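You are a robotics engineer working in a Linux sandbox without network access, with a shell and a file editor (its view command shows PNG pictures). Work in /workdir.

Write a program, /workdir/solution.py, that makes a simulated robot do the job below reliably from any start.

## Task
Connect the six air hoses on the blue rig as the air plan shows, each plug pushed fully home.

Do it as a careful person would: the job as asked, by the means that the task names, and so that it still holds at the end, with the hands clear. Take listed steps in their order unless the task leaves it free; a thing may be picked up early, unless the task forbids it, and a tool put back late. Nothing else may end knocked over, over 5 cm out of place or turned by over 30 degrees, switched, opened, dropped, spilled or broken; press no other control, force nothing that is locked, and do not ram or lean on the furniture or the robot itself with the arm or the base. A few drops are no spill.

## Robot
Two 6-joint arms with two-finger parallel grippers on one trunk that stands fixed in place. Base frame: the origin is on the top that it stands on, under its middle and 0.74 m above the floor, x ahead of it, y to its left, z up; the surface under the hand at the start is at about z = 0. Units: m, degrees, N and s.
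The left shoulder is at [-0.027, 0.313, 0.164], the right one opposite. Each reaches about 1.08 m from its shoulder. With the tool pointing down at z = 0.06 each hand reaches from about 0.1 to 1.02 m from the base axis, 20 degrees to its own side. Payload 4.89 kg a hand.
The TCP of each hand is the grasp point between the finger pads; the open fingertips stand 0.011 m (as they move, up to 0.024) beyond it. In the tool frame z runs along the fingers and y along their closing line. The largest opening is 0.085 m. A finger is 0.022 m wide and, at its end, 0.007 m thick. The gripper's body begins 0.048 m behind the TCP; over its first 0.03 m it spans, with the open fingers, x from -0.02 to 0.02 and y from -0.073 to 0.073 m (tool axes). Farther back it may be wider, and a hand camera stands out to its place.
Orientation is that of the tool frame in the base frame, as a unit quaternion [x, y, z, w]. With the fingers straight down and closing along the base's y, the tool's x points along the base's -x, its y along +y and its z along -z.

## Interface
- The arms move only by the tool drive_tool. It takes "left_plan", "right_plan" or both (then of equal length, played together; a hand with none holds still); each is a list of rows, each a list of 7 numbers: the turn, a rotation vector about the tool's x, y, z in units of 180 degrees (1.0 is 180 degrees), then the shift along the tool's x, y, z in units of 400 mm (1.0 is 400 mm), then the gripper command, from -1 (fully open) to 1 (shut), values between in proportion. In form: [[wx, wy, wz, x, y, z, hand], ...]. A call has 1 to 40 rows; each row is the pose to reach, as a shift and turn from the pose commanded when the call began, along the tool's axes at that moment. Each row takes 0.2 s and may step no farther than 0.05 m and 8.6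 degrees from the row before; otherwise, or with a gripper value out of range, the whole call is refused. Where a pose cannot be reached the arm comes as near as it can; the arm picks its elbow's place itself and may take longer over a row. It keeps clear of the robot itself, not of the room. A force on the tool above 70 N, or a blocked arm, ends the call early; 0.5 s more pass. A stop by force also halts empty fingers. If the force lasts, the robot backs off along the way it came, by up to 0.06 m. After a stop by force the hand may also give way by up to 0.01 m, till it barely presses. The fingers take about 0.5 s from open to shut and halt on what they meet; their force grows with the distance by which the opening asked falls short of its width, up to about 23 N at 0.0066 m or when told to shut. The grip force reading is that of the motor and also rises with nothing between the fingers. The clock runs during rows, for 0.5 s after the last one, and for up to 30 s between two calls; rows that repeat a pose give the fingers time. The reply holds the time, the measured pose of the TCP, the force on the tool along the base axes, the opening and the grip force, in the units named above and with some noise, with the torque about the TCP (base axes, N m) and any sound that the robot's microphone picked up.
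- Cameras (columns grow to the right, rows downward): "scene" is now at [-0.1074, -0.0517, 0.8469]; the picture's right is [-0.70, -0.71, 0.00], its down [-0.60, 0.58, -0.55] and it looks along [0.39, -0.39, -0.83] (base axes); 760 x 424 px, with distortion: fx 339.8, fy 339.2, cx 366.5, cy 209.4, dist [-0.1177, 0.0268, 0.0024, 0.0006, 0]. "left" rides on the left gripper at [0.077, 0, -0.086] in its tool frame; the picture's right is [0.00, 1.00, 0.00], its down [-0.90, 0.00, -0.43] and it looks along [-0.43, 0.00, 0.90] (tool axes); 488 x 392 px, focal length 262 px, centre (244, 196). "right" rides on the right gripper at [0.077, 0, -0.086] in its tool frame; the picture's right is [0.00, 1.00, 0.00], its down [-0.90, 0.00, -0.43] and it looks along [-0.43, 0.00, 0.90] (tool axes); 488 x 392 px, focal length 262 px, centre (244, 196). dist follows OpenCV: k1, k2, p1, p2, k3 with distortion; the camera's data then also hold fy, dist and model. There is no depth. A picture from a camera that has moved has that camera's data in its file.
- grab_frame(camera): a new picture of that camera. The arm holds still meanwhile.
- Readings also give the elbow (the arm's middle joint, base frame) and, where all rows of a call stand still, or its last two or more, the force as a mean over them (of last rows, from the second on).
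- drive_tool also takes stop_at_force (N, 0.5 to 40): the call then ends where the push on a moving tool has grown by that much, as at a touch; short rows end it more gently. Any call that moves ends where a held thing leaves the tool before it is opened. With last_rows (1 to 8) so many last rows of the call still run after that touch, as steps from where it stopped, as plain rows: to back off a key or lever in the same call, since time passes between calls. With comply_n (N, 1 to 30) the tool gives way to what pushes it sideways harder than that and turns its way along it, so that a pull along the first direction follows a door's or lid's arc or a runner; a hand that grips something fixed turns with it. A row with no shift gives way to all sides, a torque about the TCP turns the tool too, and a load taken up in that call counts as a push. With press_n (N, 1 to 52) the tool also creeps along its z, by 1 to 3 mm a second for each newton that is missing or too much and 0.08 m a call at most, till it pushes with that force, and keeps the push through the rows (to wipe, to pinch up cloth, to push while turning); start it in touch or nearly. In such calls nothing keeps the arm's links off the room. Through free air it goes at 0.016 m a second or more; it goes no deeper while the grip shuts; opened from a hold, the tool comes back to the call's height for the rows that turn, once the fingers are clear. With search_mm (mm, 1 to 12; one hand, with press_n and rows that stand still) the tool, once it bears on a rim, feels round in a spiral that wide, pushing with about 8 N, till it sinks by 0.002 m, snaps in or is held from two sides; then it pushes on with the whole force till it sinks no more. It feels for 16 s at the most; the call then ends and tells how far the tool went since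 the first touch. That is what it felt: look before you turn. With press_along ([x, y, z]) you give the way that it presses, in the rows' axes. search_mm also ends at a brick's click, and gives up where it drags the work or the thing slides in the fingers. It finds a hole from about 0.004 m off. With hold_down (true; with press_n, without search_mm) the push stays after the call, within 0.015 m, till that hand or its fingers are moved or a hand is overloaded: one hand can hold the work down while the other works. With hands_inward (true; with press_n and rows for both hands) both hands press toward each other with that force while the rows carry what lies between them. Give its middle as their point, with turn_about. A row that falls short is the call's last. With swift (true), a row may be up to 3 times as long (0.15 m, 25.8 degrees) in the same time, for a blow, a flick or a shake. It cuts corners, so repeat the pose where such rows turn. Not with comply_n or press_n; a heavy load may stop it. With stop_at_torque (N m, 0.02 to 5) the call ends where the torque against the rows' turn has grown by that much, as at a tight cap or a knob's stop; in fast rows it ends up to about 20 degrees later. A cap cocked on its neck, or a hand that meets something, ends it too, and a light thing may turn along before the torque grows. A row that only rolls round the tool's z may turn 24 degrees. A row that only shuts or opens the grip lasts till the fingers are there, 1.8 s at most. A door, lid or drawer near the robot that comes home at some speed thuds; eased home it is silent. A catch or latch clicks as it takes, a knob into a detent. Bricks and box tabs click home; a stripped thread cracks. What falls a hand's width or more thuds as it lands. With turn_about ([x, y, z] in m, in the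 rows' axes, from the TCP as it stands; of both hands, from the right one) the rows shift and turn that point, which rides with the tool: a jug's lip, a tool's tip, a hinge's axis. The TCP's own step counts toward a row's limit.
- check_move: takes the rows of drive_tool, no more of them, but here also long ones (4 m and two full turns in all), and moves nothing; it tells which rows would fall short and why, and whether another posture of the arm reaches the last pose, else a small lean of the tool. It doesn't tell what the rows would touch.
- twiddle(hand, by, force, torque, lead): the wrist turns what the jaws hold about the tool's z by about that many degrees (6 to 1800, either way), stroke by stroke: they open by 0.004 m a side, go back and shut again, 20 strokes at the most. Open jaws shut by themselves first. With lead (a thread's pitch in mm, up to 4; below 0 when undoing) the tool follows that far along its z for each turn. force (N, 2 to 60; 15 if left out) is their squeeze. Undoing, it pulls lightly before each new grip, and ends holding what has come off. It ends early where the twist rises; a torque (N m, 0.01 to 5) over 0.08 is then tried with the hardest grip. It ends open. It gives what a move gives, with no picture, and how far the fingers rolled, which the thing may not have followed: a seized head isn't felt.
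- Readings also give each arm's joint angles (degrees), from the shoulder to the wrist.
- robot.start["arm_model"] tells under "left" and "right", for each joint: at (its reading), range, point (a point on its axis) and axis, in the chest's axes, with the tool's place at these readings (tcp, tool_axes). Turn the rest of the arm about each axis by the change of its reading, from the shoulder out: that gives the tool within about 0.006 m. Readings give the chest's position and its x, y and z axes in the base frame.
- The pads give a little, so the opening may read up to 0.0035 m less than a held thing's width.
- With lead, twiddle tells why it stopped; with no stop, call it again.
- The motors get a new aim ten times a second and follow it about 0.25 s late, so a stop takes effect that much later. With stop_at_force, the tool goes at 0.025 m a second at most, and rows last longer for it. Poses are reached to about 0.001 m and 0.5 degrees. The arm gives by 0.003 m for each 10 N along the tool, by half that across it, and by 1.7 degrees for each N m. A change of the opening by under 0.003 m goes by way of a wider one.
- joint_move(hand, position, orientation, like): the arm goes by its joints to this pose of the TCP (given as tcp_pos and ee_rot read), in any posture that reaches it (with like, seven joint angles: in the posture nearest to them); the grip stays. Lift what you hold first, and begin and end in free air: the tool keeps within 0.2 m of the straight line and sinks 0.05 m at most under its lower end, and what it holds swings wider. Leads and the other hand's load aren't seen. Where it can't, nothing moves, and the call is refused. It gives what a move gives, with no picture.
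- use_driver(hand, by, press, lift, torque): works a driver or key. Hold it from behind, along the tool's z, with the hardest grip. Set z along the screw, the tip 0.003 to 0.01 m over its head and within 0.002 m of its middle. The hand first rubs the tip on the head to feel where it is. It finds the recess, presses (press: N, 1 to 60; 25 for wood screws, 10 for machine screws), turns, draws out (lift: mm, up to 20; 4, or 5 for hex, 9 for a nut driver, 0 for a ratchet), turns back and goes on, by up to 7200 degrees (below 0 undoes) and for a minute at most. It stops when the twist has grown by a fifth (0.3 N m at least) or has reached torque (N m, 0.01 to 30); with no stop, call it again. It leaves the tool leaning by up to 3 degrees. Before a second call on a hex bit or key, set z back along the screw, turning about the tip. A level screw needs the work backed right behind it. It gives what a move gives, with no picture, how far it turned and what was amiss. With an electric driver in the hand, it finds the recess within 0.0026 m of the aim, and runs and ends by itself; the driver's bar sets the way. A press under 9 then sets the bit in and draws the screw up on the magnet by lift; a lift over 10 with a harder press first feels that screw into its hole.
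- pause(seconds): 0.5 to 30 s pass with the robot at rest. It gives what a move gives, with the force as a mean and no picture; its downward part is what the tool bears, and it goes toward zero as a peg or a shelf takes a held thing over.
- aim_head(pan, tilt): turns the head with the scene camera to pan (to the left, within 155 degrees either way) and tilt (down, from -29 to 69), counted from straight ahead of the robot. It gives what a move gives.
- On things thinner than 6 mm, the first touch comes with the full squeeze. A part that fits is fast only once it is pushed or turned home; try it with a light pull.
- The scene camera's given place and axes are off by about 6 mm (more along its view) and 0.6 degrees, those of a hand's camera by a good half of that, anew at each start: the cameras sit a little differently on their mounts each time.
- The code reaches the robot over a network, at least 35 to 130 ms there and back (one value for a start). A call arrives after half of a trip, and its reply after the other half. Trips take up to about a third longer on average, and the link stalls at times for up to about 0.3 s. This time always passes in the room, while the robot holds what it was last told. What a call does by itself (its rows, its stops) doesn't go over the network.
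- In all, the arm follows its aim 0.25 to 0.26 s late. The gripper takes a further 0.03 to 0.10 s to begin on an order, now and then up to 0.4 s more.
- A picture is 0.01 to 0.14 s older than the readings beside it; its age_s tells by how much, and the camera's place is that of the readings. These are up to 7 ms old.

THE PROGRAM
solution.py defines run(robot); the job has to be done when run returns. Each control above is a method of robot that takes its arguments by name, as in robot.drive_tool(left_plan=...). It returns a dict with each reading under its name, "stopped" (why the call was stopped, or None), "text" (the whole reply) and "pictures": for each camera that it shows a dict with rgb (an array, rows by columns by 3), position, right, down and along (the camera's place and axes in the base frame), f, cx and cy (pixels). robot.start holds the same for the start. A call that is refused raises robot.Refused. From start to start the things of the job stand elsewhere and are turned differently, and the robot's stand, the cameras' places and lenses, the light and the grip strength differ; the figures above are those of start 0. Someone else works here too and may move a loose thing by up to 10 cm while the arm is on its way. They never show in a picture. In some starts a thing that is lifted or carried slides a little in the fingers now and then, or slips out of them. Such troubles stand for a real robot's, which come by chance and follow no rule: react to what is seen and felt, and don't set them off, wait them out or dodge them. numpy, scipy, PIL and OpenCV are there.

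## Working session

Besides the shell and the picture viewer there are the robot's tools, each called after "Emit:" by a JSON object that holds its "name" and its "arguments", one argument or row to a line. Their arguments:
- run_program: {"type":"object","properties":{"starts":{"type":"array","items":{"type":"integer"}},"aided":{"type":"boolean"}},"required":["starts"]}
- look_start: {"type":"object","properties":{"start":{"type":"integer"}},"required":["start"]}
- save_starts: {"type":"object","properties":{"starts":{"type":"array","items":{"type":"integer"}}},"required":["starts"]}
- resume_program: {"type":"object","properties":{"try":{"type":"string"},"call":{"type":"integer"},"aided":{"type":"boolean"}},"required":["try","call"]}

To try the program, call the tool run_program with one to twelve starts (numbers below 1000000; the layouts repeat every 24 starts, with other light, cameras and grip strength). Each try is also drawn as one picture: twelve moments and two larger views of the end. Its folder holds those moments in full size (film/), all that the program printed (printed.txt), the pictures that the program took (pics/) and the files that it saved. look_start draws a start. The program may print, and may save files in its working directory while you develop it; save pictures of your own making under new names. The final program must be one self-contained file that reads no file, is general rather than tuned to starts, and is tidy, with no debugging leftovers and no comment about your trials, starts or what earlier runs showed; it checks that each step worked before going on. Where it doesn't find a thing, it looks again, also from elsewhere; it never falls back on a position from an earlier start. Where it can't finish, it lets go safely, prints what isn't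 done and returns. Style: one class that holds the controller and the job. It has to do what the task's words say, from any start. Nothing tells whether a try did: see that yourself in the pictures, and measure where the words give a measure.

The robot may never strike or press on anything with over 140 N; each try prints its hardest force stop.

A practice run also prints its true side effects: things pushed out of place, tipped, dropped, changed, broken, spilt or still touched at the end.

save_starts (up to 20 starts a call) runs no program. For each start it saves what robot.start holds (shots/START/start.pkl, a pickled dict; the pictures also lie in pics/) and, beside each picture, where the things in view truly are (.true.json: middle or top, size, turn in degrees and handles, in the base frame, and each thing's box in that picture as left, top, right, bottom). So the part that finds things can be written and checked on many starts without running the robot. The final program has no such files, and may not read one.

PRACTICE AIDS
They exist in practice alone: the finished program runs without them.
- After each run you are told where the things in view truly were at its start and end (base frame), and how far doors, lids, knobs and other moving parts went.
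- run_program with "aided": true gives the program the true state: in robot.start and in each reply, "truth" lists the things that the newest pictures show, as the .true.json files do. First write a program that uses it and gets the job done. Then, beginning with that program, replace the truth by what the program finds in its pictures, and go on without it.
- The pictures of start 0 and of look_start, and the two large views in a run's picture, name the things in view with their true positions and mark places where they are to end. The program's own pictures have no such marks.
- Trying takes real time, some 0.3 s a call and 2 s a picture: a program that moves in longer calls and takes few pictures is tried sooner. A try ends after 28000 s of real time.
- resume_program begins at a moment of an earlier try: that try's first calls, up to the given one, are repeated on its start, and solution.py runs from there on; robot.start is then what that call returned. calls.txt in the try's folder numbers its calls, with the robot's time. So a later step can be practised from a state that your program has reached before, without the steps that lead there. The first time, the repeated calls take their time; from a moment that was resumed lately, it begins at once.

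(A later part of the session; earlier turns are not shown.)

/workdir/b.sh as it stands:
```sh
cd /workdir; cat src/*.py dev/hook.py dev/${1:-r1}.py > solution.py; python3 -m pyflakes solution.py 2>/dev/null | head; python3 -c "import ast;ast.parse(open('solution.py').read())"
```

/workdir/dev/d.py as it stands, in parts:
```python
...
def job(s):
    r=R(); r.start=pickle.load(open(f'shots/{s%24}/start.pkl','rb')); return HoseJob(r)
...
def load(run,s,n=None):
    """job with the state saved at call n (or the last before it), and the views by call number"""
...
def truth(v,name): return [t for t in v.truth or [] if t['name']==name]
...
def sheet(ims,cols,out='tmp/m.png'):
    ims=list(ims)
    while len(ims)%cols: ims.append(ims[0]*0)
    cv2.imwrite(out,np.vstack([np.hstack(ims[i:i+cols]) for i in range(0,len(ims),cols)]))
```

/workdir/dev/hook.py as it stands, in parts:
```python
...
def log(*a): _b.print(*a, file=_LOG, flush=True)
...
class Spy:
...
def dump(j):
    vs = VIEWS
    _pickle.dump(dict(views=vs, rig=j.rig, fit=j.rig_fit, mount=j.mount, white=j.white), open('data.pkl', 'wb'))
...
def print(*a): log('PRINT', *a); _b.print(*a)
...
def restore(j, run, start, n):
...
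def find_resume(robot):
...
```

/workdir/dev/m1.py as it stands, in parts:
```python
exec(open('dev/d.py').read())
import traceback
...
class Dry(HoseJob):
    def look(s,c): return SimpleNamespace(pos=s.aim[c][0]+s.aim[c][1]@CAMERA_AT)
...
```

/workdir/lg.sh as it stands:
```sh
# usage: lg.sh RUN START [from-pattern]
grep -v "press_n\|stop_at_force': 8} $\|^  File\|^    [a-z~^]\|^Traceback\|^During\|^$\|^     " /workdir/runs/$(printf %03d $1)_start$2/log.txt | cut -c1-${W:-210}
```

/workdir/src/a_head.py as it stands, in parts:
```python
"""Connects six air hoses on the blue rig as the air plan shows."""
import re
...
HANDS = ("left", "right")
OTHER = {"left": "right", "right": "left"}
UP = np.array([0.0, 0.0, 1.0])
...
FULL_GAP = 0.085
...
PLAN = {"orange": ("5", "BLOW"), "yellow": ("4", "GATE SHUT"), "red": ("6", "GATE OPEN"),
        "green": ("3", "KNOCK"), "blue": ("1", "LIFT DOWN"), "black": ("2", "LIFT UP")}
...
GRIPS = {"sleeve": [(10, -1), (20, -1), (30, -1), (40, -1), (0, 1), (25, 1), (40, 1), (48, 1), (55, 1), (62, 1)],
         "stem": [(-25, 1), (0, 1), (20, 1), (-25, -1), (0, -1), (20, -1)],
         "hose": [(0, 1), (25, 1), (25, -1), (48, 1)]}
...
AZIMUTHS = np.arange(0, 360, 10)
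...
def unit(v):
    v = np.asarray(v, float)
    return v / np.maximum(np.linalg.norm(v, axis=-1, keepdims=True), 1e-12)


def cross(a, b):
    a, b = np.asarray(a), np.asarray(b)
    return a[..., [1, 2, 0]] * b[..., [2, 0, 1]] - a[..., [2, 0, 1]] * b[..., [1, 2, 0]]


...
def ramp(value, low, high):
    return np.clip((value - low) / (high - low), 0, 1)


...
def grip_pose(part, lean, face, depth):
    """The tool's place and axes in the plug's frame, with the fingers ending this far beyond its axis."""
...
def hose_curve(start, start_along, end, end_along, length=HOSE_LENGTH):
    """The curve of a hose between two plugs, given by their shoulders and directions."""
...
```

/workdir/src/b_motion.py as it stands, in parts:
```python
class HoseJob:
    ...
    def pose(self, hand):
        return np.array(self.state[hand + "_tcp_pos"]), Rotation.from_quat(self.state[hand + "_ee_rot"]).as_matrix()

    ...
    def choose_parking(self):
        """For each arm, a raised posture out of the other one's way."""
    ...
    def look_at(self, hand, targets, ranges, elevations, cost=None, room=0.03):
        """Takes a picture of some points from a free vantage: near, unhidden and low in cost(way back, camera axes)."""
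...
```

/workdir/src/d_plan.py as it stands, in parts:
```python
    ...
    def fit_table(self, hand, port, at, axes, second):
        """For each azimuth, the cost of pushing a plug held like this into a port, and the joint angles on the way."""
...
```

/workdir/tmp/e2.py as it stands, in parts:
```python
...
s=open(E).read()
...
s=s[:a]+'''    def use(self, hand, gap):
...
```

```bash
cd /workdir && for s in 8; do echo "#### $s"; W=330 sh lg.sh 31 $s | grep -v "^   #.*stop_at_force': 10} $\|find_plugs\|choose_pick\|^PRINT\|^ ! " | grep -v "^== .*zzz" | cut -c1-330 | awk '{ if ($1=="BLOCK") print; else print substr($0,1,170)}'; done
```

```text
#### 8
  calibrate #9 right 4 [ 0.3036 -0.0105  0.0004 -0.0018 -0.0014 -0.0001] (2 s)
  calibrate #18 left 4 [ 0.3043 -0.01   -0.0002 -0.0003  0.0005  0.0007] (2 s)
== black #39 t 77
  sight_lying #43 under [] truth [[0.11, 0.127, 0.007, -104.0, 90], [0.099, 0.083, 0.007, -105.0, 90]] (6 s)
 !!  the black hose was missed
== black #50 t 124
  sight_lying #55 under [] truth [[0.098, 0.13, 0.009, -103.0, 94], [0.09, 0.085, 0.009, -106.0, 94]] (3 s)
  take #60 l stem lean0 f+1 c0.61 from346 gap 0.0061 (0 s)
== black #60 t 149
  carry #62 c0.13 (0 of 16)  l [ 0.3   -0.027  0.55 ] [ 0.13 -0.76  0.64] twist 0 (0 s)
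  sight_plug #68 [64, 66, 68] truth [[0.301, -0.026, 0.549, 13.0, 129], [0.354, 0.077, 0.303, 122.0, 49]] (4 s)
  take #74 r sleeve lean48 f+1 c0.26 from220 gap 0.0139 (1 s)
== black #74 t 215
  carry #75 c0.12 (0 of 27) ('LIFT UP',) l [0.409 0.122 0.21 ] [ 0.77 -0.63  0.14] r [0.215 0.089 0.144] [-0. -0. -1.] twist 33 (0 s)
  push_home #77 LIFT UP True ['ch: [0.001, 0.0006, -0.0286]'] (0 s)
== black #79 t 236
  carry #81 c0.62 (0 of 16)  l [0.297 0.142 0.234] [ 0.57 -0.29 -0.77] twist 25 (0 s)
  sight_plug #85 [83, 85] truth [[0.298, 0.143, 0.236, 144.0, 41], [0.215, 0.089, 0.045, 158.0, 0]] (1 s)
  take #90 r sleeve lean55 f+1 c0.51 from207 gap 0.0139 (0 s)
== black #92 t 280
  carry #94 c0.12 (0 of 25) ('2',) r [0.373 0.056 0.17 ] [-0.  0. -1.] twist 24 (0 s)
  push_home #96 2 True ['h: [0.0004, 0.0005, -0.0181]'] (0 s)
== orange #98 t 302
  sight_lying #105 under [] truth [[0.086, -0.084, 0.007, -89.0, 90], [0.087, -0.13, 0.007, -89.0, 90]] (6 s)
  take #111 l sleeve lean30 f-1 c1.12 from1 gap 0.014 (1 s)
== orange #111 t 339
  carry #114 c0.21 (0 of 16)  l [0.485 0.126 0.58 ] [ 0.77 -0.63  0.08] twist 0 (0 s)
  sight_plug #119 [116, 119] truth [[0.483, 0.127, 0.579, 54.0, 95], [0.487, 0.223, 0.385, 93.0, 26]] (3 s)
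  take #124 r stem lean20 f+1 c0.18 from231 gap 0.0061 (0 s)
== orange #124 t 376
  carry #127 c0.93 (0 of 16) ('5',) l [ 0.373 -0.076  0.17 ] [ 0. -0. -1.] r [ 0.264 -0.181  0.135] [-0.11 -0.88 -0.47] twist 7 (1 s)
  push_home #129 5 True [' [-0.0002, -0.0002, -0.0284]'] (0 s)
== orange #131 t 405
  carry #134 c0.60 (0 of 16)  r [ 0.259 -0.051  0.22 ] [-0.64 -0.76 -0.11] twist -36 (0 s)
  sight_plug #138 [136, 138] truth [[0.373, -0.076, 0.071, 165.0, 1], [0.262, -0.053, 0.221, 138.0, 83]] (2 s)
  take #143 l sleeve lean55 f+1 c0.57 from69 gap 0.0133 (0 s)
== orange #145 t 446
  carry #147 c0.06 (0 of 26) ('BLOW',) l [ 0.292 -0.074  0.154] [ 0. -0. -1.] twist -18 (1 s)
  push_home #149 BLOW True [' [-0.0002, -0.0002, -0.0183]'] (0 s)
== yellow #151 t 470
  sight_lying #155 under [] truth [[0.303, -0.395, 0.007, -94.0, 90], [0.3, -0.441, 0.007, -94.0, 90]] (6 s)
  take #160 l stem lean20 f+1 c0.78 from356 gap 0.0065 (0 s)
== yellow #160 t 512
  carry #162 c0.31 (0 of 16)  l [0.377 0.095 0.642] [0.89 0.39 0.23] twist 0 (0 s)
  sight_plug #170 [164, 166, 170] truth [[0.376, 0.094, 0.642, 111.0, 106], [0.292, 0.11, 0.392, -156.0, 26]] (5 s)
  take #175 r sleeve lean55 f+1 c0.20 from176 gap 0.014 (0 s)
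== yellow #175 t 572
  carry #177 c0.42 (0 of 23) ('4',) l [ 0.487 -0.003  0.269] [ 0.76  0.22 -0.61] r [ 0.373 -0.032  0.171] [-0.  0. -1.] twist -7 (0 s)
  push_home #179 4 True [': [-0.0012, 0.0001, -0.0295]'] (0 s)
== yellow #181 t 599
  carry #184 c1.15 (0 of 16)  l [ 0.453 -0.012  0.262] [ 0.58  0.79 -0.21] twist -9 (0 s)
  sight_plug #189 [186, 189] truth [[0.453, -0.013, 0.262, 152.0, 80], [0.373, -0.032, 0.071, -143.0, 0]] (2 s)
  take #194 r sleeve lean40 f+1 c0.85 from287 gap 0.014 (1 s)
== yellow #196 t 652
  carry #199 c0.35 (0 of 6) ('GATE SHUT',) r [ 0.215 -0.101  0.144] [-0.  0. -1.] twist -6 (1 s)
  push_home #201 GATE SHUT True ['h: [0.0004, 0.0005, -0.0301]'] (0 s)
== red #203 t 687
  sight_lying #208 under [] truth [[0.27, 0.29, 0.007, -86.0, 90], [0.274, 0.244, 0.007, -86.0, 90]] (6 s)
  take #213 l stem lean20 f+1 c0.47 from4 gap 0.0062 (0 s)
== red #213 t 714
  carry #215 c0.13 (0 of 16)  l [0.28  0.277 0.437] [-0.79  0.61  0.02] twist 0 (0 s)
  sight_plug #221 [217, 221] truth [] (3 s)
  take #227 r sleeve lean55 f+1 c0.08 from231 gap 0.0138 (0 s)
== red #227 t 767
  carry #229 c0.16 (0 of 28) ('6',) l [ 0.18  -0.009  0.257] [-0.83  0.56 -0.  ] r [ 0.373 -0.12   0.171] [-0. -0. -1.] twist -13 (1 s)
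  push_home #231 6 True [': [0.0005, -0.0013, -0.0188]'] (0 s)
== red #233 t 799
  carry #235 c0.67 (0 of 16)  l [ 0.205 -0.023  0.235] [-0.98  0.15 -0.14] twist -19 (0 s)
  sight_plug #240 [237, 240] truth [] (7 s)
  take #250 r sleeve lean62 f+1 c0.71 from341 gap 0.0137 (4 s)
== red #252 t 879
  carry #254 c0.13 (0 of 15) ('GATE OPEN',) r [ 0.215 -0.047  0.144] [ 0.  0. -1.] twist 27 (0 s)
  push_home #256 GATE OPEN True [': [-0.0003, 0.0021, -0.0294]'] (0 s)
== green #258 t 904
  sight_lying #263 under [] truth [[0.111, 0.323, 0.007, -86.0, 90], [0.114, 0.277, 0.007, -86.0, 90]] (5 s)
  take #268 l sleeve lean62 f+1 c1.16 from4 gap 0.014 (0 s)
== green #268 t 930
  carry #271 c0.22 (0 of 16)  l [ 0.533 -0.051  0.619] [ 0.97 -0.24 -0.07] twist 0 (1 s)
  sight_plug #276 [273, 276] truth [[0.445, -0.094, 0.456, 61.0, 26], [0.532, -0.048, 0.62, 83.0, 87]] (3 s)
  take #283 r stem lean0 f+1 c0.21 from212 gap 0.0059 (0 s)
== green #283 t 989
  carry #285 c1.13 (0 of 28) ('3',) l [0.373 0.012 0.17 ] [-0.  0. -1.] r [0.204 0.016 0.193] [-0.68 -0.73 -0.01] twist -10 (2 s)
  push_home #287 3 True [': [0.0017, -0.0007, -0.0288]'] (0 s)
   #288 left rows 2 t 1022 F [0.79, -0.47, 2.94] gap 0.0244  
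== green #289 t 1026
  carry #292 c0.92 (0 of 16)  r [0.229 0.139 0.243] [-1.   -0.01 -0.02] twist -67 (0 s)
  sight_plug #297 [294, 297] truth [[0.227, 0.139, 0.241, 88.0, 88], [0.373, 0.012, 0.072, 168.0, 1]] (1 s)
  take #302 l sleeve lean30 f-1 c0.82 from54 gap 0.0138 (0 s)
== green #304 t 1068
  carry #306 c0.37 (0 of 8) ('KNOCK',) l [0.292 0.06  0.154] [-0. -0. -1.] twist -48 (1 s)
  push_home #308 KNOCK True ['h: [0.0015, 0.0017, -0.0289]'] (0 s)
== blue #310 t 1099
  sight_lying #315 under [] truth [[0.319, -0.276, 0.007, -83.0, 90], [0.322, -0.324, 0.007, -81.0, 90]] (6 s)
  take #320 r stem lean20 f+1 c0.58 from9 gap 0.0063 (0 s)
== blue #320 t 1127
   #322 right rows 40 t 1152 F [-0.3, -0.1, -0.2] gap 0.0002  ['stopped in row 31 (right hand): the held thing left the tool', 'thud, thud']
 !!  the blue hose slipped from the right hand
== blue #324 t 1157
  sight_lying #351 under [] truth [[0.356, -0.275, 0.007, -88.0, 90], [0.406, -0.424, 0.007, -48.0, 90]] (12 s)
  take #356 r stem lean0 f+1 c0.41 from2 gap 0.0065 (0 s)
== blue #356 t 1234
   #357 right rows 21 t 1239 F [-1.8, -0.8, -3.3] gap 0.0065  
   #358 right rows 37 t 1259 F [-0.8, 0.8, -3.2] gap 0.0065  
  carry #358 c0.22 (0 of 16)  r [0.553 0.128 0.655] [ 0.86 -0.41  0.3 ] twist 0 (0 s)
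  sight_plug #364 None truth [[0.558, 0.135, 0.653, 46.0, 115], [0.569, 0.046, 0.389, -7.0, 27]] (5 s)
 !!  the offered blue plug was not seen
== blue #364 t 1291
  carry #366 c0.20 (0 of 16)  r [0.557 0.046 0.627] [ 0.94 -0.31  0.11] twist 0 (0 s)
  sight_plug #377 [368, 373, 377] truth [[0.558, 0.053, 0.623, 46.0, 112], [0.54, -0.014, 0.353, -23.0, 24]] (7 s)
   #378 left rows 32 t 1360 F [3.2, 1.5, 4.1] gap 0.0353  ['stopped in row 32 (left hand): the force on the tool passed ']
BLOCK stopped in row 32 (left hand): the force on the tool passed its limit at 84 N (the readings are from after the stop); the commanded pose is now the measured one | q [ 11.6   7.4  65.2  76.3  91.2 -76.2] tcp [0.5669 0.1842 0.4679] aim [0.5499 0.1719 0.4333] margins [0.443 0.41  0.146 0.061 0.041 0.393 0.165 0.271 0.095 4.72
 !!  the left arm was stopped: stopped in row 32 (left hand): the force on the tool passed its limit at 84 N (the readings are from after the stop); the commanded pose is
== blue #378 t 1360
  carry #380 c0.20 (0 of 16)  r [0.452 0.218 0.638] [0.95 0.15 0.27] twist 0 (0 s)
   #385 left rows 5 t 1394 F [1.1, 3.1, 4.1] gap 0.0251 {'stop_at_force': 10} ['stopped in row 3 (left hand): the force on the tool changed ']
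 !!  the left arm was stopped: stopped in row 3 (left hand): the force on the tool changed by as much as was asked; the commanded pose now lies on the row's line, as far 
<run_path>.Failed: the left arm was stopped: stopped in row 3 (left hand): the force on the tool changed by as much as was asked; the commanded pose now lies on the row's
KeyboardInterrupt
done 1374 s {'LIFT UP': 'black', '2': 'black', '5': 'orange', 'BLOW': 'orange', '4': 'yellow', 'GATE SHUT': 'yellow', '6': 'red', 'GATE OPEN': 'red', '3': 'green', 'KNOCK
```

View /workdir/runs/031_start8/film.png

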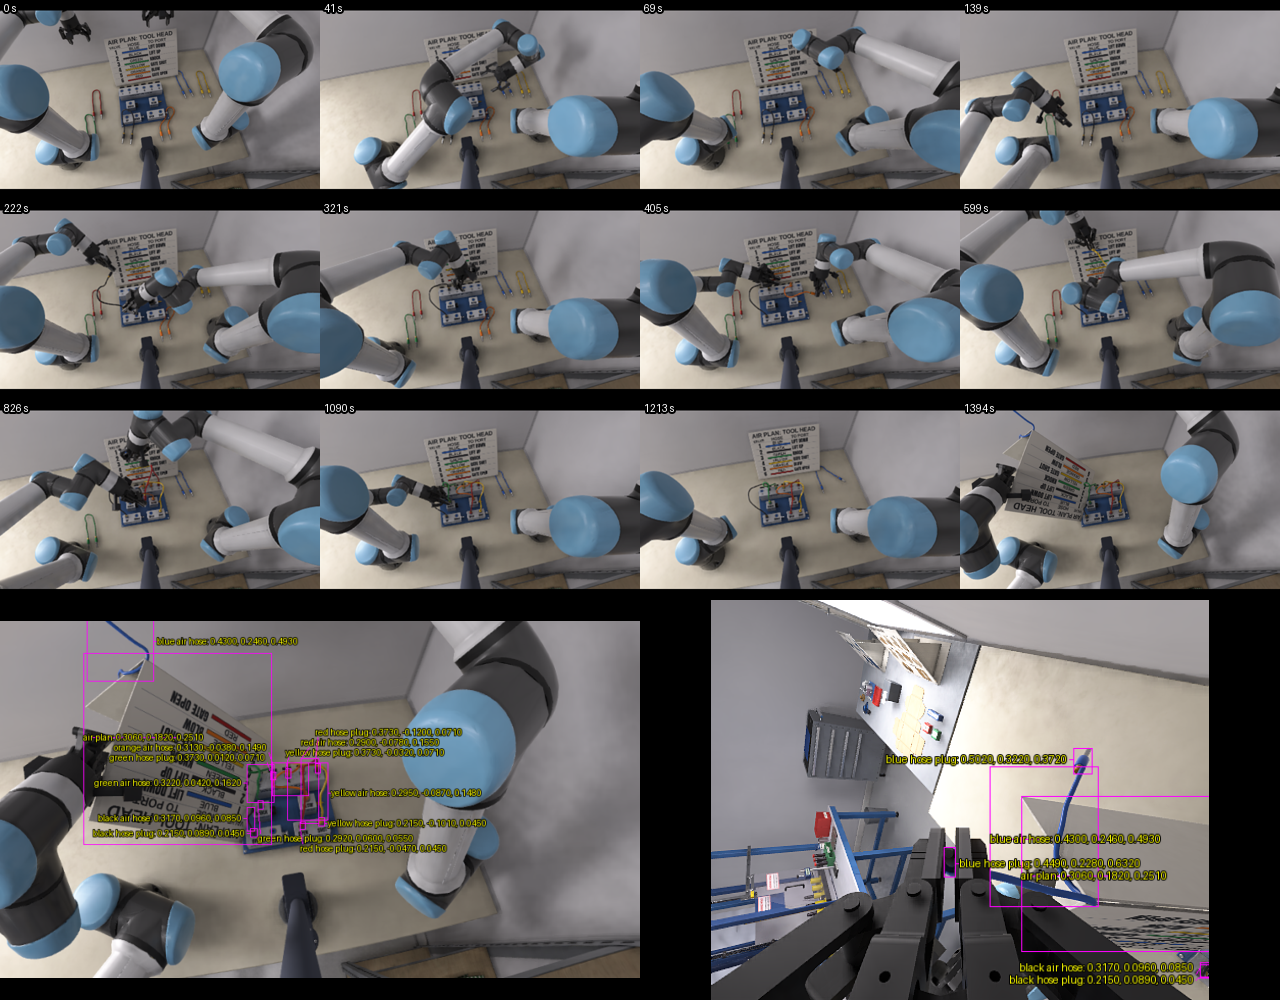

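View /workdir/runs/031_start14/film.png

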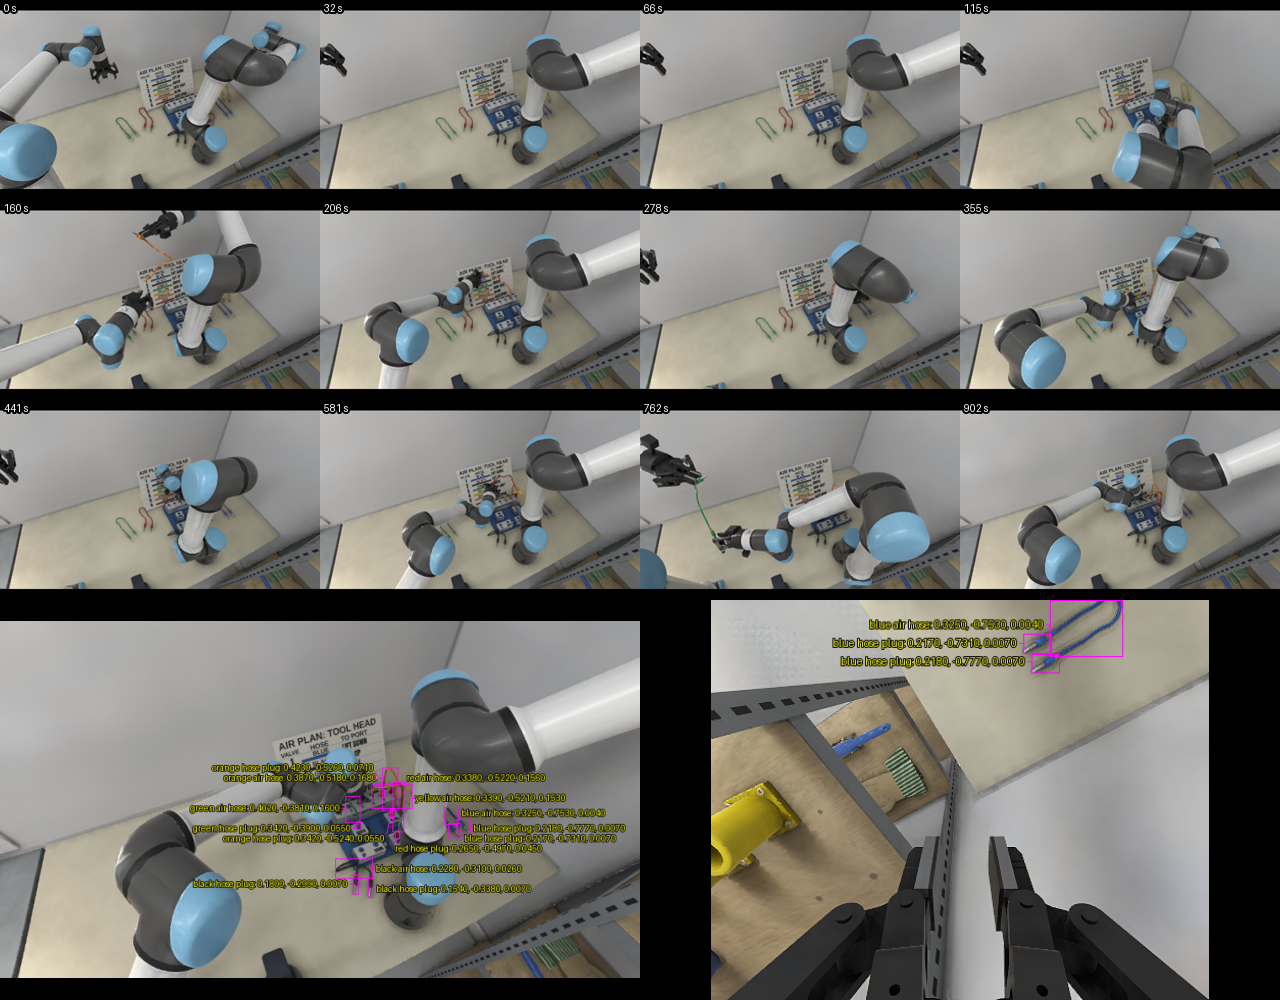

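View /workdir/runs/031_start2/film.png

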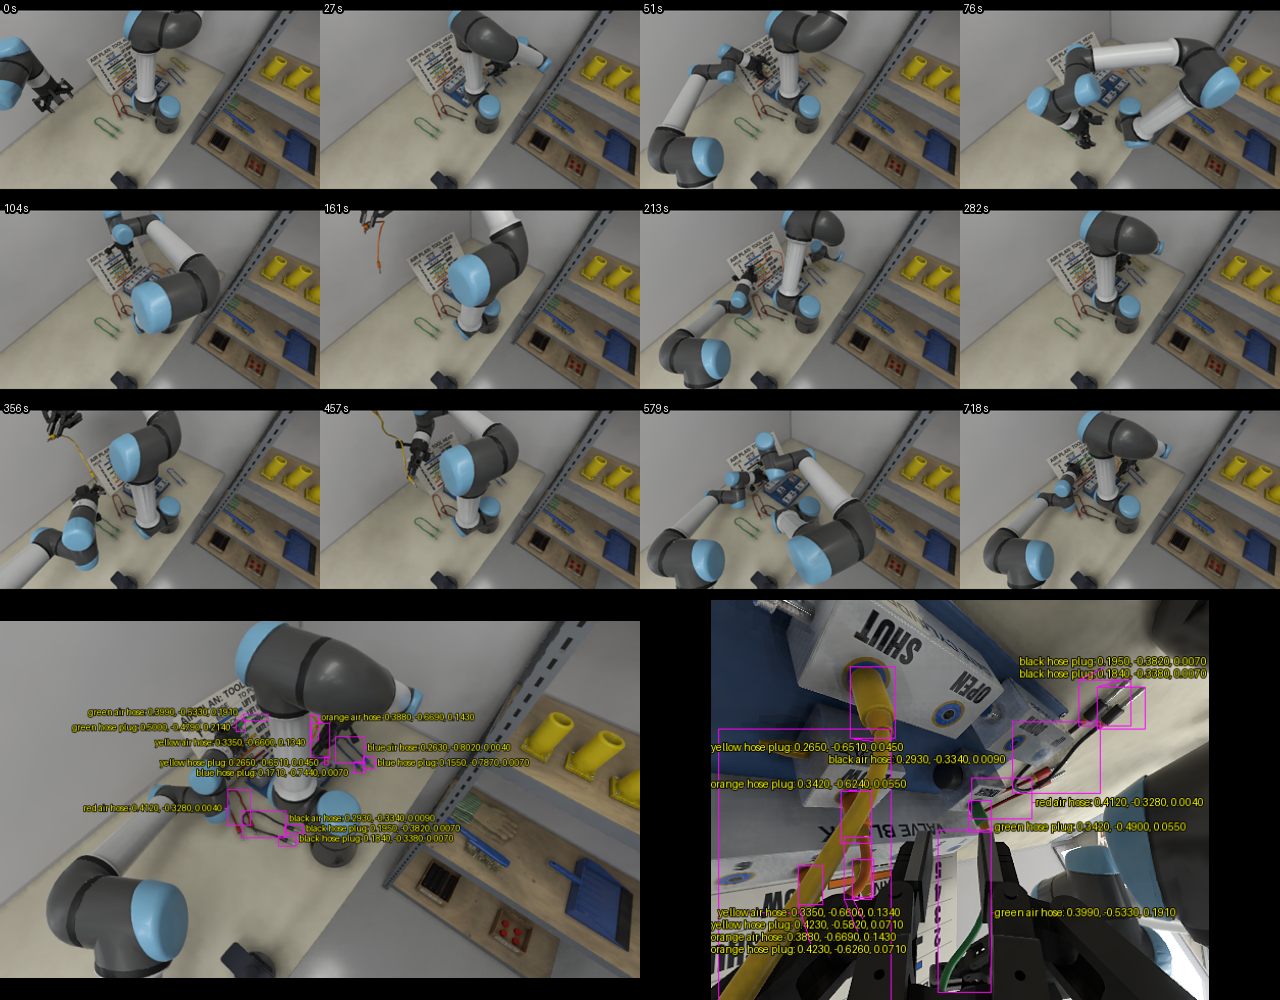

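```bash
cd /workdir && ls runs/031_start14/film runs/031_start8/pics | tail -40; python3 - <<'E'
import cv2,glob,numpy as np
fs=sorted(glob.glob('runs/031_start8/pics/*.png'))
sel=[f for f in fs if any(k in f for k in ['349','351','353','360','362','364','368','373','377'])]
print(sel)
E
```

```text
376_right.json
376_right.png
378_right.json
378_right.png
380_right.json
380_right.png
382_right.json
382_right.png
385_left.json
385_left.png
387_left.json
387_left.png
389_left.json
389_left.png
391_left.json
391_left.png
394_left.json
394_left.png
396_left.json
396_left.png
400_right.json
400_right.png
402_right.json
402_right.png
404_right.json
404_right.png
411_left.json
411_left.png
414_left.json
414_left.png
416_left.json
416_left.png
420_left.json
420_left.png
425_left.json
425_left.png
430_left.json
430_left.png
435_left.json
435_left.png
['runs/031_start8/pics/362_right.png', 'runs/031_start8/pics/364_right.png']
```

```bash
cd /workdir && ls runs/031_start14/film; cat > tmp/a.py <<'E'
exec(open('dev/d.py').read())
j,V=load(31,8)
ns=[n for n in V if n>=311]; print(ns)
for n in ns:
    t=truth(V[n],'air plan')
    if t: print(n,t[0].get('centre'),t[0].get('yaw'),t[0].get('size'), [ (x['centre']) for x in truth(V[n],'blue air hose')])
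def im(n):
    a=V[n].rgb[...,::-1].copy(); cv2.putText(a,str(n),(5,20),0,0.7,(0,255,255),2); return a
sheet([im(n) for n in [349,351,353,360,362,364,368,373,377] if n in V],3)
E
python3 tmp/a.py
```

```text
00_0s.png
01_32s.png
02_66s.png
03_115s.png
04_160s.png
05_206s.png
06_278s.png
07_355s.png
08_441s.png
09_581s.png
10_762s.png
11_902s.png
[313, 315, 317, 326, 328, 330, 332, 335, 337, 339, 341, 344, 346, 349, 351, 353, 360, 362, 364, 368, 373, 377, 382]
```

View /workdir/tmp/m.png

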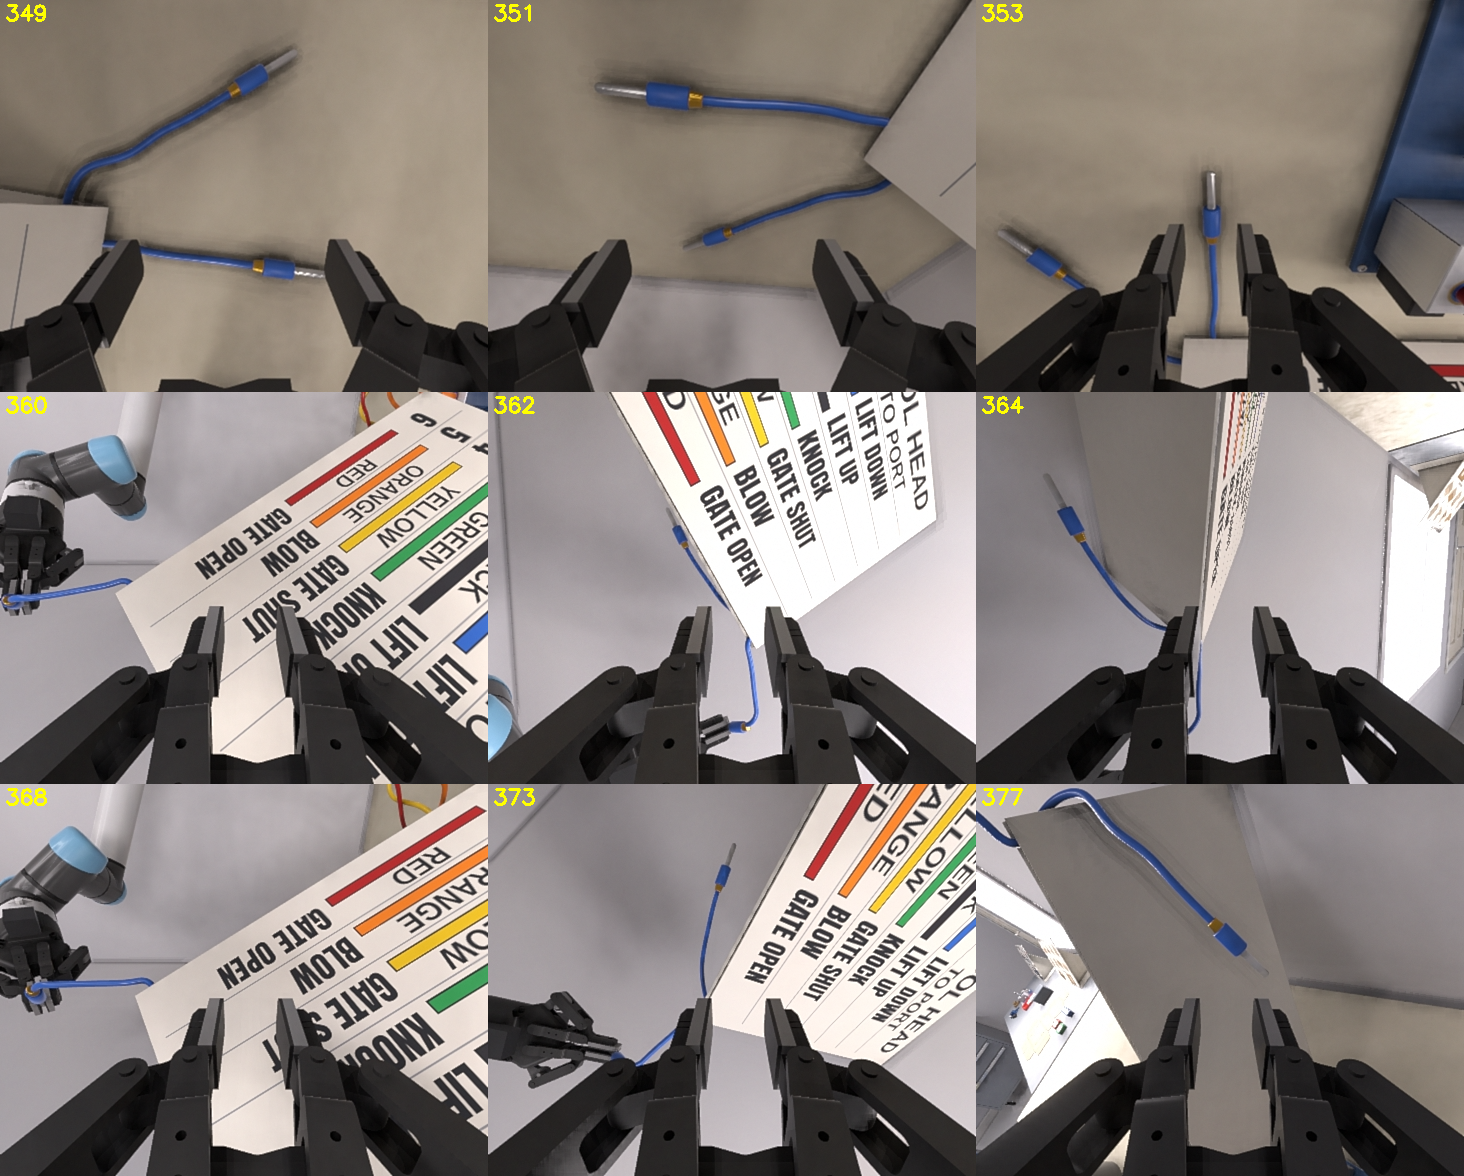

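```bash
cd /workdir && cat > dev/v1.py <<'E'
exec(open('dev/d.py').read())
RIGS=[(0.354,-0.56),(0.354,-0.46),(0.354,-0.36),(0.304,-0.01),(0.214,0.0)]
order=sys.argv[1].split(',') if sys.argv[1:] else list(PLAN)
for rig in RIGS:
    j=job(0); j.rig=np.array([*rig,0.]); j.choose_parking(); print('rig',rig)
    for c in order:
        out=[]
        for port in PLAN[c]:
            for h in HANDS:
                t=''
                for second in (False,True):
                    T=np.array([j.fit_table(h,port,*grip_pose('sleeve',*g,0.007),second)[0] for g in GRIPS['sleeve']])
                    g,a=np.unravel_index(T.argmin(),T.shape)
                    t+=' %.1f[%d%s@%d n%d]'%(min(T.min(),9),GRIPS['sleeve'][g][0],'+' if GRIPS['sleeve'][g][1]>0 else '-',AZIMUTHS[a],(T.min(0)<0.25).sum()) if np.isfinite(T.min()) else ' -'
                out.append('%s %s%s'%(port,h[0],t))
        print('  %-6s'%c,' | '.join(out))
        for p in PLAN[c]: j.seated[p]=c
        j.hoses[c]=hose_curve(j.port(PLAN[c][0]),-UP,j.port(PLAN[c][1]),-UP)
E
python3 dev/v1.py; python3 -c "
import pickle;print(pickle.load(open('tmp/rigs.pkl','rb')))" | cut -c1-900
```

```text
rig (0.354, -0.56)
  orange 5 l - - | 5 r 0.0[48+@70 n25] 0.0[62+@60 n14] | BLOW l - - | BLOW r 0.0[48+@40 n26] 0.0[48+@200 n17]
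  yellow 4 l 0.2[40+@100 n1] 0.4[40+@100 n0] | 4 r 0.0[48+@70 n10] 0.0[48+@70 n7] | GATE SHUT l - - | GATE SHUT r 0.0[48+@200 n15] 0.0[48+@200 n14]
  red    6 l - - | 6 r 0.0[48+@210 n10] 0.0[40-@290 n6] | GATE OPEN l - - | GATE OPEN r 0.0[48+@50 n3] 0.2[40-@50 n2]
  green  3 l 0.0[48+@100 n3] 0.2[40+@100 n1] | 3 r 0.0[48+@70 n9] 0.2[40-@70 n5] | KNOCK l 0.2[40-@50 n1] 0.3[40-@50 n0] | KNOCK r 0.0[48+@40 n11] 0.1[62+@80 n7]
  blue   1 l 0.0[48+@70 n7] 0.0[48+@70 n6] | 1 r 0.0[48+@70 n9] 0.0[48+@70 n7] | LIFT DOWN l - - | LIFT DOWN r 0.1[25+@70 n1] 0.4[62+@260 n0]
  black  2 l 0.6[40-@90 n0] 0.8[40-@90 n0] | 2 r 0.6[40-@90 n0] 0.8[40-@90 n0] | LIFT UP l - - | LIFT UP r 0.0[48+@50 n5] 0.1[48+@70 n4]
rig (0.354, -0.46)
  orange 5 l 0.0[48+@100 n4] 0.1[40+@100 n4] | 5 r 0.0[48+@70 n20] 0.0[62+@60 n14] | BLOW l 0.1[48+@60 n2] 0.1[48+@60 n2] | BLOW r 0.0[48+@40 n21] 0.0[48+@230 n13]
  yellow 4 l 0.0[48+@90 n6] 0.1[62+@80 n5] | 4 r 0.0[48+@70 n9] 0.0[48+@70 n7] | GATE SHUT l - - | GATE SHUT r 0.0[40-@250 n10] 0.0[40-@250 n9]
  red    6 l 2.3[48+@110 n0] 2.7[40+@100 n0] | 6 r 0.0[48+@210 n10] 0.0[40-@290 n6] | GATE OPEN l - - | GATE OPEN r 0.0[48+@50 n4] 0.1[48+@60 n3]
  green  3 l 0.0[48+@90 n8] 0.2[40-@90 n4] | 3 r 0.0[48+@70 n10] 0.2[40+@70 n5] | KNOCK l 0.0[48+@50 n12] 0.0[48+@100 n11] | KNOCK r 0.0[48+@40 n11] 0.0[48+@100 n9]
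  blue   1 l 0.0[48+@70 n11] 0.0[48+@70 n8] | 1 r 0.0[48+@70 n11] 0.0[48+@70 n8] | LIFT DOWN l 0.3[40-@70 n0] 0.6[40-@80 n0] | LIFT DOWN r 0.0[48+@80 n3] 0.2[40+@80 n2]
  black  2 l 0.6[40-@90 n0] 0.8[40-@90 n0] | 2 r 0.6[40-@90 n0] 0.8[40-@90 n0] | LIFT UP l 0.0[48+@50 n9] 0.0[48+@110 n8] | LIFT UP r 0.0[48+@50 n8] 0.1[40+@100 n7]
rig (0.354, -0.36)
  orange 5 l 0.0[48+@90 n8] 0.1[62+@70 n7] | 5 r 0.0[48+@70 n19] 0.0[62+@60 n16] | BLOW l 0.0[48+@60 n6] 0.0[48+@60 n2] | BLOW r 0.0[48+@40 n17] 0.0[40-@300 n12]
  yellow 4 l 0.0[48+@90 n10] 0.0[62+@60 n8] | 4 r 0.0[48+@70 n9] 0.0[48+@70 n8] | GATE SHUT l - - | GATE SHUT r 0.0[40-@300 n6] 0.2[40-@300 n4]
  red    6 l 1.3[62+@70 n0] 1.6[62+@70 n0] | 6 r 0.0[48+@230 n10] 0.0[40-@290 n7] | GATE OPEN l - - | GATE OPEN r 0.0[48+@50 n5] 0.1[48+@60 n3]
  green  3 l 0.0[48+@80 n11] 0.2[40-@90 n5] | 3 r 0.0[48+@70 n10] 0.2[40+@70 n5] | KNOCK l 0.0[48+@40 n18] 0.0[48+@100 n14] | KNOCK r 0.0[48+@50 n12] 0.0[48+@100 n10]
  blue   1 l 0.0[48+@70 n12] 0.0[48+@70 n8] | 1 r 0.0[48+@70 n11] 0.0[48+@70 n8] | LIFT DOWN l 0.0[48+@80 n7] 0.1[55+@130 n6] | LIFT DOWN r 0.0[48+@80 n5] 0.1[40+@100 n4]
  black  2 l 0.6[40-@90 n0] 0.8[40-@90 n0] | 2 r 0.6[40+@90 n0] 0.8[40+@90 n0] | LIFT UP l 0.0[48+@50 n14] 0.0[55+@110 n13] | LIFT UP r 0.0[48+@60 n9] 0.0[40+@110 n8]
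rig (0.304, -0.01)
  orange 5 l 0.0[48+@70 n25] 0.0[62+@60 n14] | 5 r 0.0[48+@80 n22] 0.0[62+@300 n14] | BLOW l 0.0[48+@40 n31] 0.0[48+@120 n23] | BLOW r 0.0[48+@80 n23] 0.0[48+@130 n16]
  yellow 4 l 0.0[48+@70 n12] 0.0[48+@70 n8] | 4 r 0.0[48+@80 n10] 0.0[40-@70 n6] | GATE SHUT l 0.0[48+@80 n10] 0.2[48+@100 n7] | GATE SHUT r 0.0[48+@90 n8] 0.2[40-@310 n6]
  red    6 l 0.0[48+@230 n9] 0.1[55+@280 n4] | 6 r 0.0[55+@270 n6] 0.0[55+@290 n6] | GATE OPEN l 0.0[48+@50 n9] 0.0[55+@100 n9] | GATE OPEN r 0.0[40-@40 n9] 0.0[62+@100 n9]
  green  3 l 0.0[48+@70 n14] 0.2[40-@70 n5] | 3 r 0.0[48+@80 n12] 0.2[40-@70 n4] | KNOCK l 0.0[48+@40 n24] 0.0[48+@170 n20] | KNOCK r 0.0[48+@220 n20] 0.0[62+@90 n13]
  blue   1 l 0.0[48+@70 n11] 0.0[48+@70 n7] | 1 r 0.0[48+@90 n8] 0.1[62+@80 n4] | LIFT DOWN l 0.0[62+@80 n11] 0.1[62+@140 n5] | LIFT DOWN r 0.3[40-@70 n0] 0.6[40-@70 n0]
  black  2 l 0.6[40-@90 n0] 0.8[40-@90 n0] | 2 r 0.6[40+@90 n0] 0.8[40+@90 n0] | LIFT UP l 0.0[48+@50 n7] 0.0[62+@170 n6] | LIFT UP r 0.0[40-@40 n2] 0.2[40-@50 n1]
rig (0.214, 0.0)
  orange 5 l 0.0[48+@70 n25] 0.0[62+@60 n13] | 5 r 0.0[48+@90 n13] 0.0[48+@290 n10] | BLOW l 0.0[48+@40 n20] 0.0[40-@300 n11] | BLOW r 0.0[40-@50 n17] 0.0[40-@60 n9]
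  yellow 4 l 0.0[48+@70 n11] 0.0[48+@70 n7] | 4 r 0.0[48+@90 n9] 0.0[40-@70 n5] | GATE SHUT l 0.1[40-@330 n2] 0.4[40-@330 n0] | GATE SHUT r 0.1[30-@320 n1] 0.2[30-@320 n1]
  red    6 l 0.0[55+@250 n6] 0.1[40-@280 n5] | 6 r 0.0[55+@280 n5] 0.0[55+@290 n4] | GATE OPEN l 1.0[40-@30 n0] 1.2[40-@30 n0] | GATE OPEN r 1.0[40-@30 n0] 1.2[40-@30 n0]
  green  3 l 0.0[48+@70 n13] 0.2[40-@70 n4] | 3 r 0.0[48+@90 n11] 0.2[40-@90 n3] | KNOCK l 0.0[48+@40 n13] 0.0[62+@160 n9] | KNOCK r 0.0[55+@330 n10] 0.3[40-@60 n0]
  blue   1 l 0.0[48+@70 n6] 0.0[48+@70 n5] | 1 r 0.0[55+@90 n4] 0.1[40-@80 n4] | LIFT DOWN l 0.6[48+@40 n0] 1.1[48+@40 n0] | LIFT DOWN r 0.7[40-@40 n0] 1.3[40-@40 n0]
  black  2 l 0.7[62+@80 n0] 0.8[62+@70 n0] | 2 r 0.6[48+@90 n0] 0.8[62+@290 n0] | LIFT UP l 0.0[40-@40 n2] 0.4[40-@40 n0] | LIFT UP r 1.3[62+@10 n0] 2.0[62+@10 n0]
{0: array([ 0.35093997, -0.55860744,  0.        ]), 1: array([ 0.3543461 , -0.35688634,  0.        ]), 2: array([ 0.35869924, -0.56205422,  0.        ]), 3: array([ 0.35, -0.35,  0.  ]), 4: array([ 0.26104495, -0.00984281,  0.        ]), 5: array([ 0.3529908 , -0.36202648,  0.        ]), 6: array([ 0.35404792, -0.35981834,  0.        ]), 7: array([ 0.355, -0.565,  0.   ]), 8: array([ 0.305, -0.015,  0.   ]), 9: array([ 0.265, -0.065,  0.   ]), 10: array([ 0.325, -0.015,  0.   ]), 11: array([ 0.35274224, -0.35774657,  0.        ]), 12: array([ 0.21, -0.01,  0.  ]), 13: array([ 0.25 , -0.065,  0.   ]), 14: array([ 0.355, -0.455,  0.   ]), 15: array([ 0.35434829, -0.36009485,  0.        ]), 16: array([ 0.30472505, -0.01058783,  0.        ]), 17: array([ 0.355, -0.55 ,  0.   ]), 18: array([ 0.35834306, -0.36059188,  0.        ]), 19: array([ 0.345, -0.36 ,  0.   ]), 20: array([ 0.26 , -0.045
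```

```bash
cd /workdir && tail -7 runs/031_start14/calls.txt | cut -c1-200; tail -5 runs/031_start2/calls.txt | cut -c1-200; cat dev/r4.py; ls runs/031_start14/*.pkl | tail -3
```

```text
239 882.3 s drive_tool
240 889.5 s drive_tool
241 890.6 s drive_tool
242 893.7 s drive_tool
243 898.2 s drive_tool
244 900.0 s drive_tool
245 901.8 s drive_tool
206 707.6 s drive_tool
207 708.8 s drive_tool
208 710.7 s drive_tool
209 717.0 s drive_tool
210 718.4 s drive_tool
def run(robot):
    import traceback
    robot = Spy(robot); j = HoseJob(robot)
    try:
        j.find_rig(); j.choose_parking()
        for h in HANDS: j.park(h)
        P = np.array([0.36, -0.25, 0.36])
        j.gap['left'] = 0.008; j.gap['right'] = GRASP_GAP
        at, axes = grip_pose(0, 1, 0.008); at = at + 0.034 * UP
        F = plug_frame(np.radians(100), 0.0)
        pl, rl = P + F @ at, F @ axes
        j.go('left', inverse('left', pl, rl))
        log('left', j.pose('left')[0], j.state['left_finger_gap'])
        for az, lean, face in ((280, 30, -1), (280, 48, 1), (240, 48, 1), (200, 55, 1), (320, 48, 1), (10, 48, 1), (240, 10, -1)):
            at, axes = grip_pose(lean, face, 0.008); G = plug_frame(np.radians(az), 0.0)
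            p, r = P + G @ at, G @ axes
            q = inverse('right', p - 0.12 * r[:, 2], r)
            try: j.go('right', q, room=0.0)
            except Failed as e: log(az, lean, face, e); continue
            back = np.arange(0.115, -0.021, -0.005)
            pts = p - back[:, None] * r[:, 2]
            t = robot.check_move(**j.rows('right', pts, np.tile(r, (len(pts), 1, 1))))
            qs = inverse('right', pts, r[None]); part, c, rad = arm_spheres('right', qs, GRASP_GAP)
            gaps = (off_spheres(c, j.body('left')) - rad)
            log(az, lean, face, t['text'][:700]); log('  gaps', gaps.min(-1).round(3)); log('  nofinger', gaps[:, part < 5].min(-1).round(3))
    except (Exception, KeyboardInterrupt): log(traceback.format_exc())
    log('done')
runs/031_start14/state0242.pkl
runs/031_start14/state0243.pkl
runs/031_start14/state0244.pkl
```

```bash
cd /workdir && cat > dev/r5.py <<'E'
RESUME_RUNS = [31]
def begin(robot):
    robot = Spy(robot); j = HoseJob(robot); restore(j, *find_resume(robot))
    for h in HANDS: j.aim[h] = j.pose(h)
    return robot, j
def feel(j, h):
    j.state = j.robot.pause(seconds=0.6); p, r = j.pose(h)
    F = np.array(j.state.get(h + '_mean force', j.state[h + '_contact_force'])); T = np.array(j.state[h + '_wrist_torque'])
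    log('feel', p, 'F', F, 'tool F', F @ r, 'T', T @ r, 'line', np.cross(F @ r, T @ r) / (F @ F))
def run(robot):
    import traceback
    robot, j = begin(robot)
    try:
        h = j.working if j.gap[j.working] < 0.03 and j.gap[j.working] > 0 else OTHER[j.working]
        h = min(HANDS, key=lambda h: j.pose(h)[0][2]); log(h, j.pose(h), j.state['text'])
        feel(j, h); log(j.state['text']); j.look(h)
        o = OTHER[h]
        if o not in j.held:
            j.gap[o] = FULL_GAP; views = []; c = j.pose(h)[0] - 0.05 * j.pose(h)[1][:, 2]
            for k in range(4):
                v = j.look_at(o, c, (0.25, 0.3), (10, 25, 40), lambda back, _: sum(3 * ramp(back @ unit(v.pos - c), 0.5, 1) for v in views), 0.03)
                views.append(v)
    except (Exception, KeyboardInterrupt): log(traceback.format_exc())
    dump(j); log('done')
E
sh b.sh r5
```

```text
(no output)
```

Emit:
{"name": "resume_program", "arguments": {
  "try": "031_start14",
  "call": 245,
  "aided": true
}}

```text
start 14: the program ran to its end; ended at 854 s after 2 calls; force stops 4, the hardest at 85 N; side effects: none; picture: runs/032_start14/film.png
truly, at the start (base frame, m): blue air hose middle [0.325, -0.753, 0.004]; blue hose plug middle [0.217, -0.731, 0.007], turned -89.0 degrees; blue hose plug middle [0.218, -0.777, 0.007], turned -89.0 degrees; black air hose middle [0.228, -0.31, 0.026]; black hose plug middle [0.18, -0.299, 0.007], turned -126.0 degrees; black hose plug middle [0.154, -0.338, 0.007], turned -125.0 degrees; green air hose middle [0.431, -0.018, 0.004]; green hose plug middle [0.322, -0.03, 0.007], turned -72.0 degrees; green hose plug middle [0.337, -0.073, 0.007], turned -72.0 degrees; yellow air hose middle [0.432, -0.892, 0.004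]; yellow hose plug middle [0.354, -0.814, 0.007], turned -123.0 degrees; yellow hose plug middle [0.329, -0.852, 0.007], turned -123.0 degrees; orange air hose middle [0.225, -0.587, 0.007]; red air hose middle [0.447, -0.183, 0.004]; red hose plug middle [0.36, -0.145, 0.007], turned -121.0 degrees; red hose plug middle [0.336, -0.184, 0.007], turned -121.0 degrees
truly, at the end (base frame, m): blue air hose middle [0.325, -0.753, 0.004]; blue hose plug middle [0.218, -0.777, 0.007], turned -89.0 degrees; black air hose middle [0.228, -0.31, 0.026]; black hose plug middle [0.18, -0.299, 0.007], turned -126.0 degrees; black hose plug middle [0.154, -0.338, 0.007], turned -125.0 degrees; green air hose middle [0.423, -0.017, 0.004]; green hose plug middle [0.314, -0.04, 0.007], turned -68.0 degrees; green hose plug middle [0.334, -0.078, 0.007], turned -69.0 degrees; yellow air hose middle [0.345, -0.524, 0.155]; yellow hose plug middle [0.265, -0.551, 0.045], turned 38.0 degrees; orange air hose middle [0.369, -0.495, 0.155]; orange hose plug middle [0.342, -0.524, 0.055], turned 22.0 degrees; red air hose middle [0.475, -0.371, 0.021]; red hose plug middle [0.447, -0.284, 0.014], turned 31.0 degrees; red hose plug middle [0.42, -0.279, 0.011], turned 62.0 degrees; air plan middle [0.59, -0.439, 0.133], turned -89.0 degrees
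```

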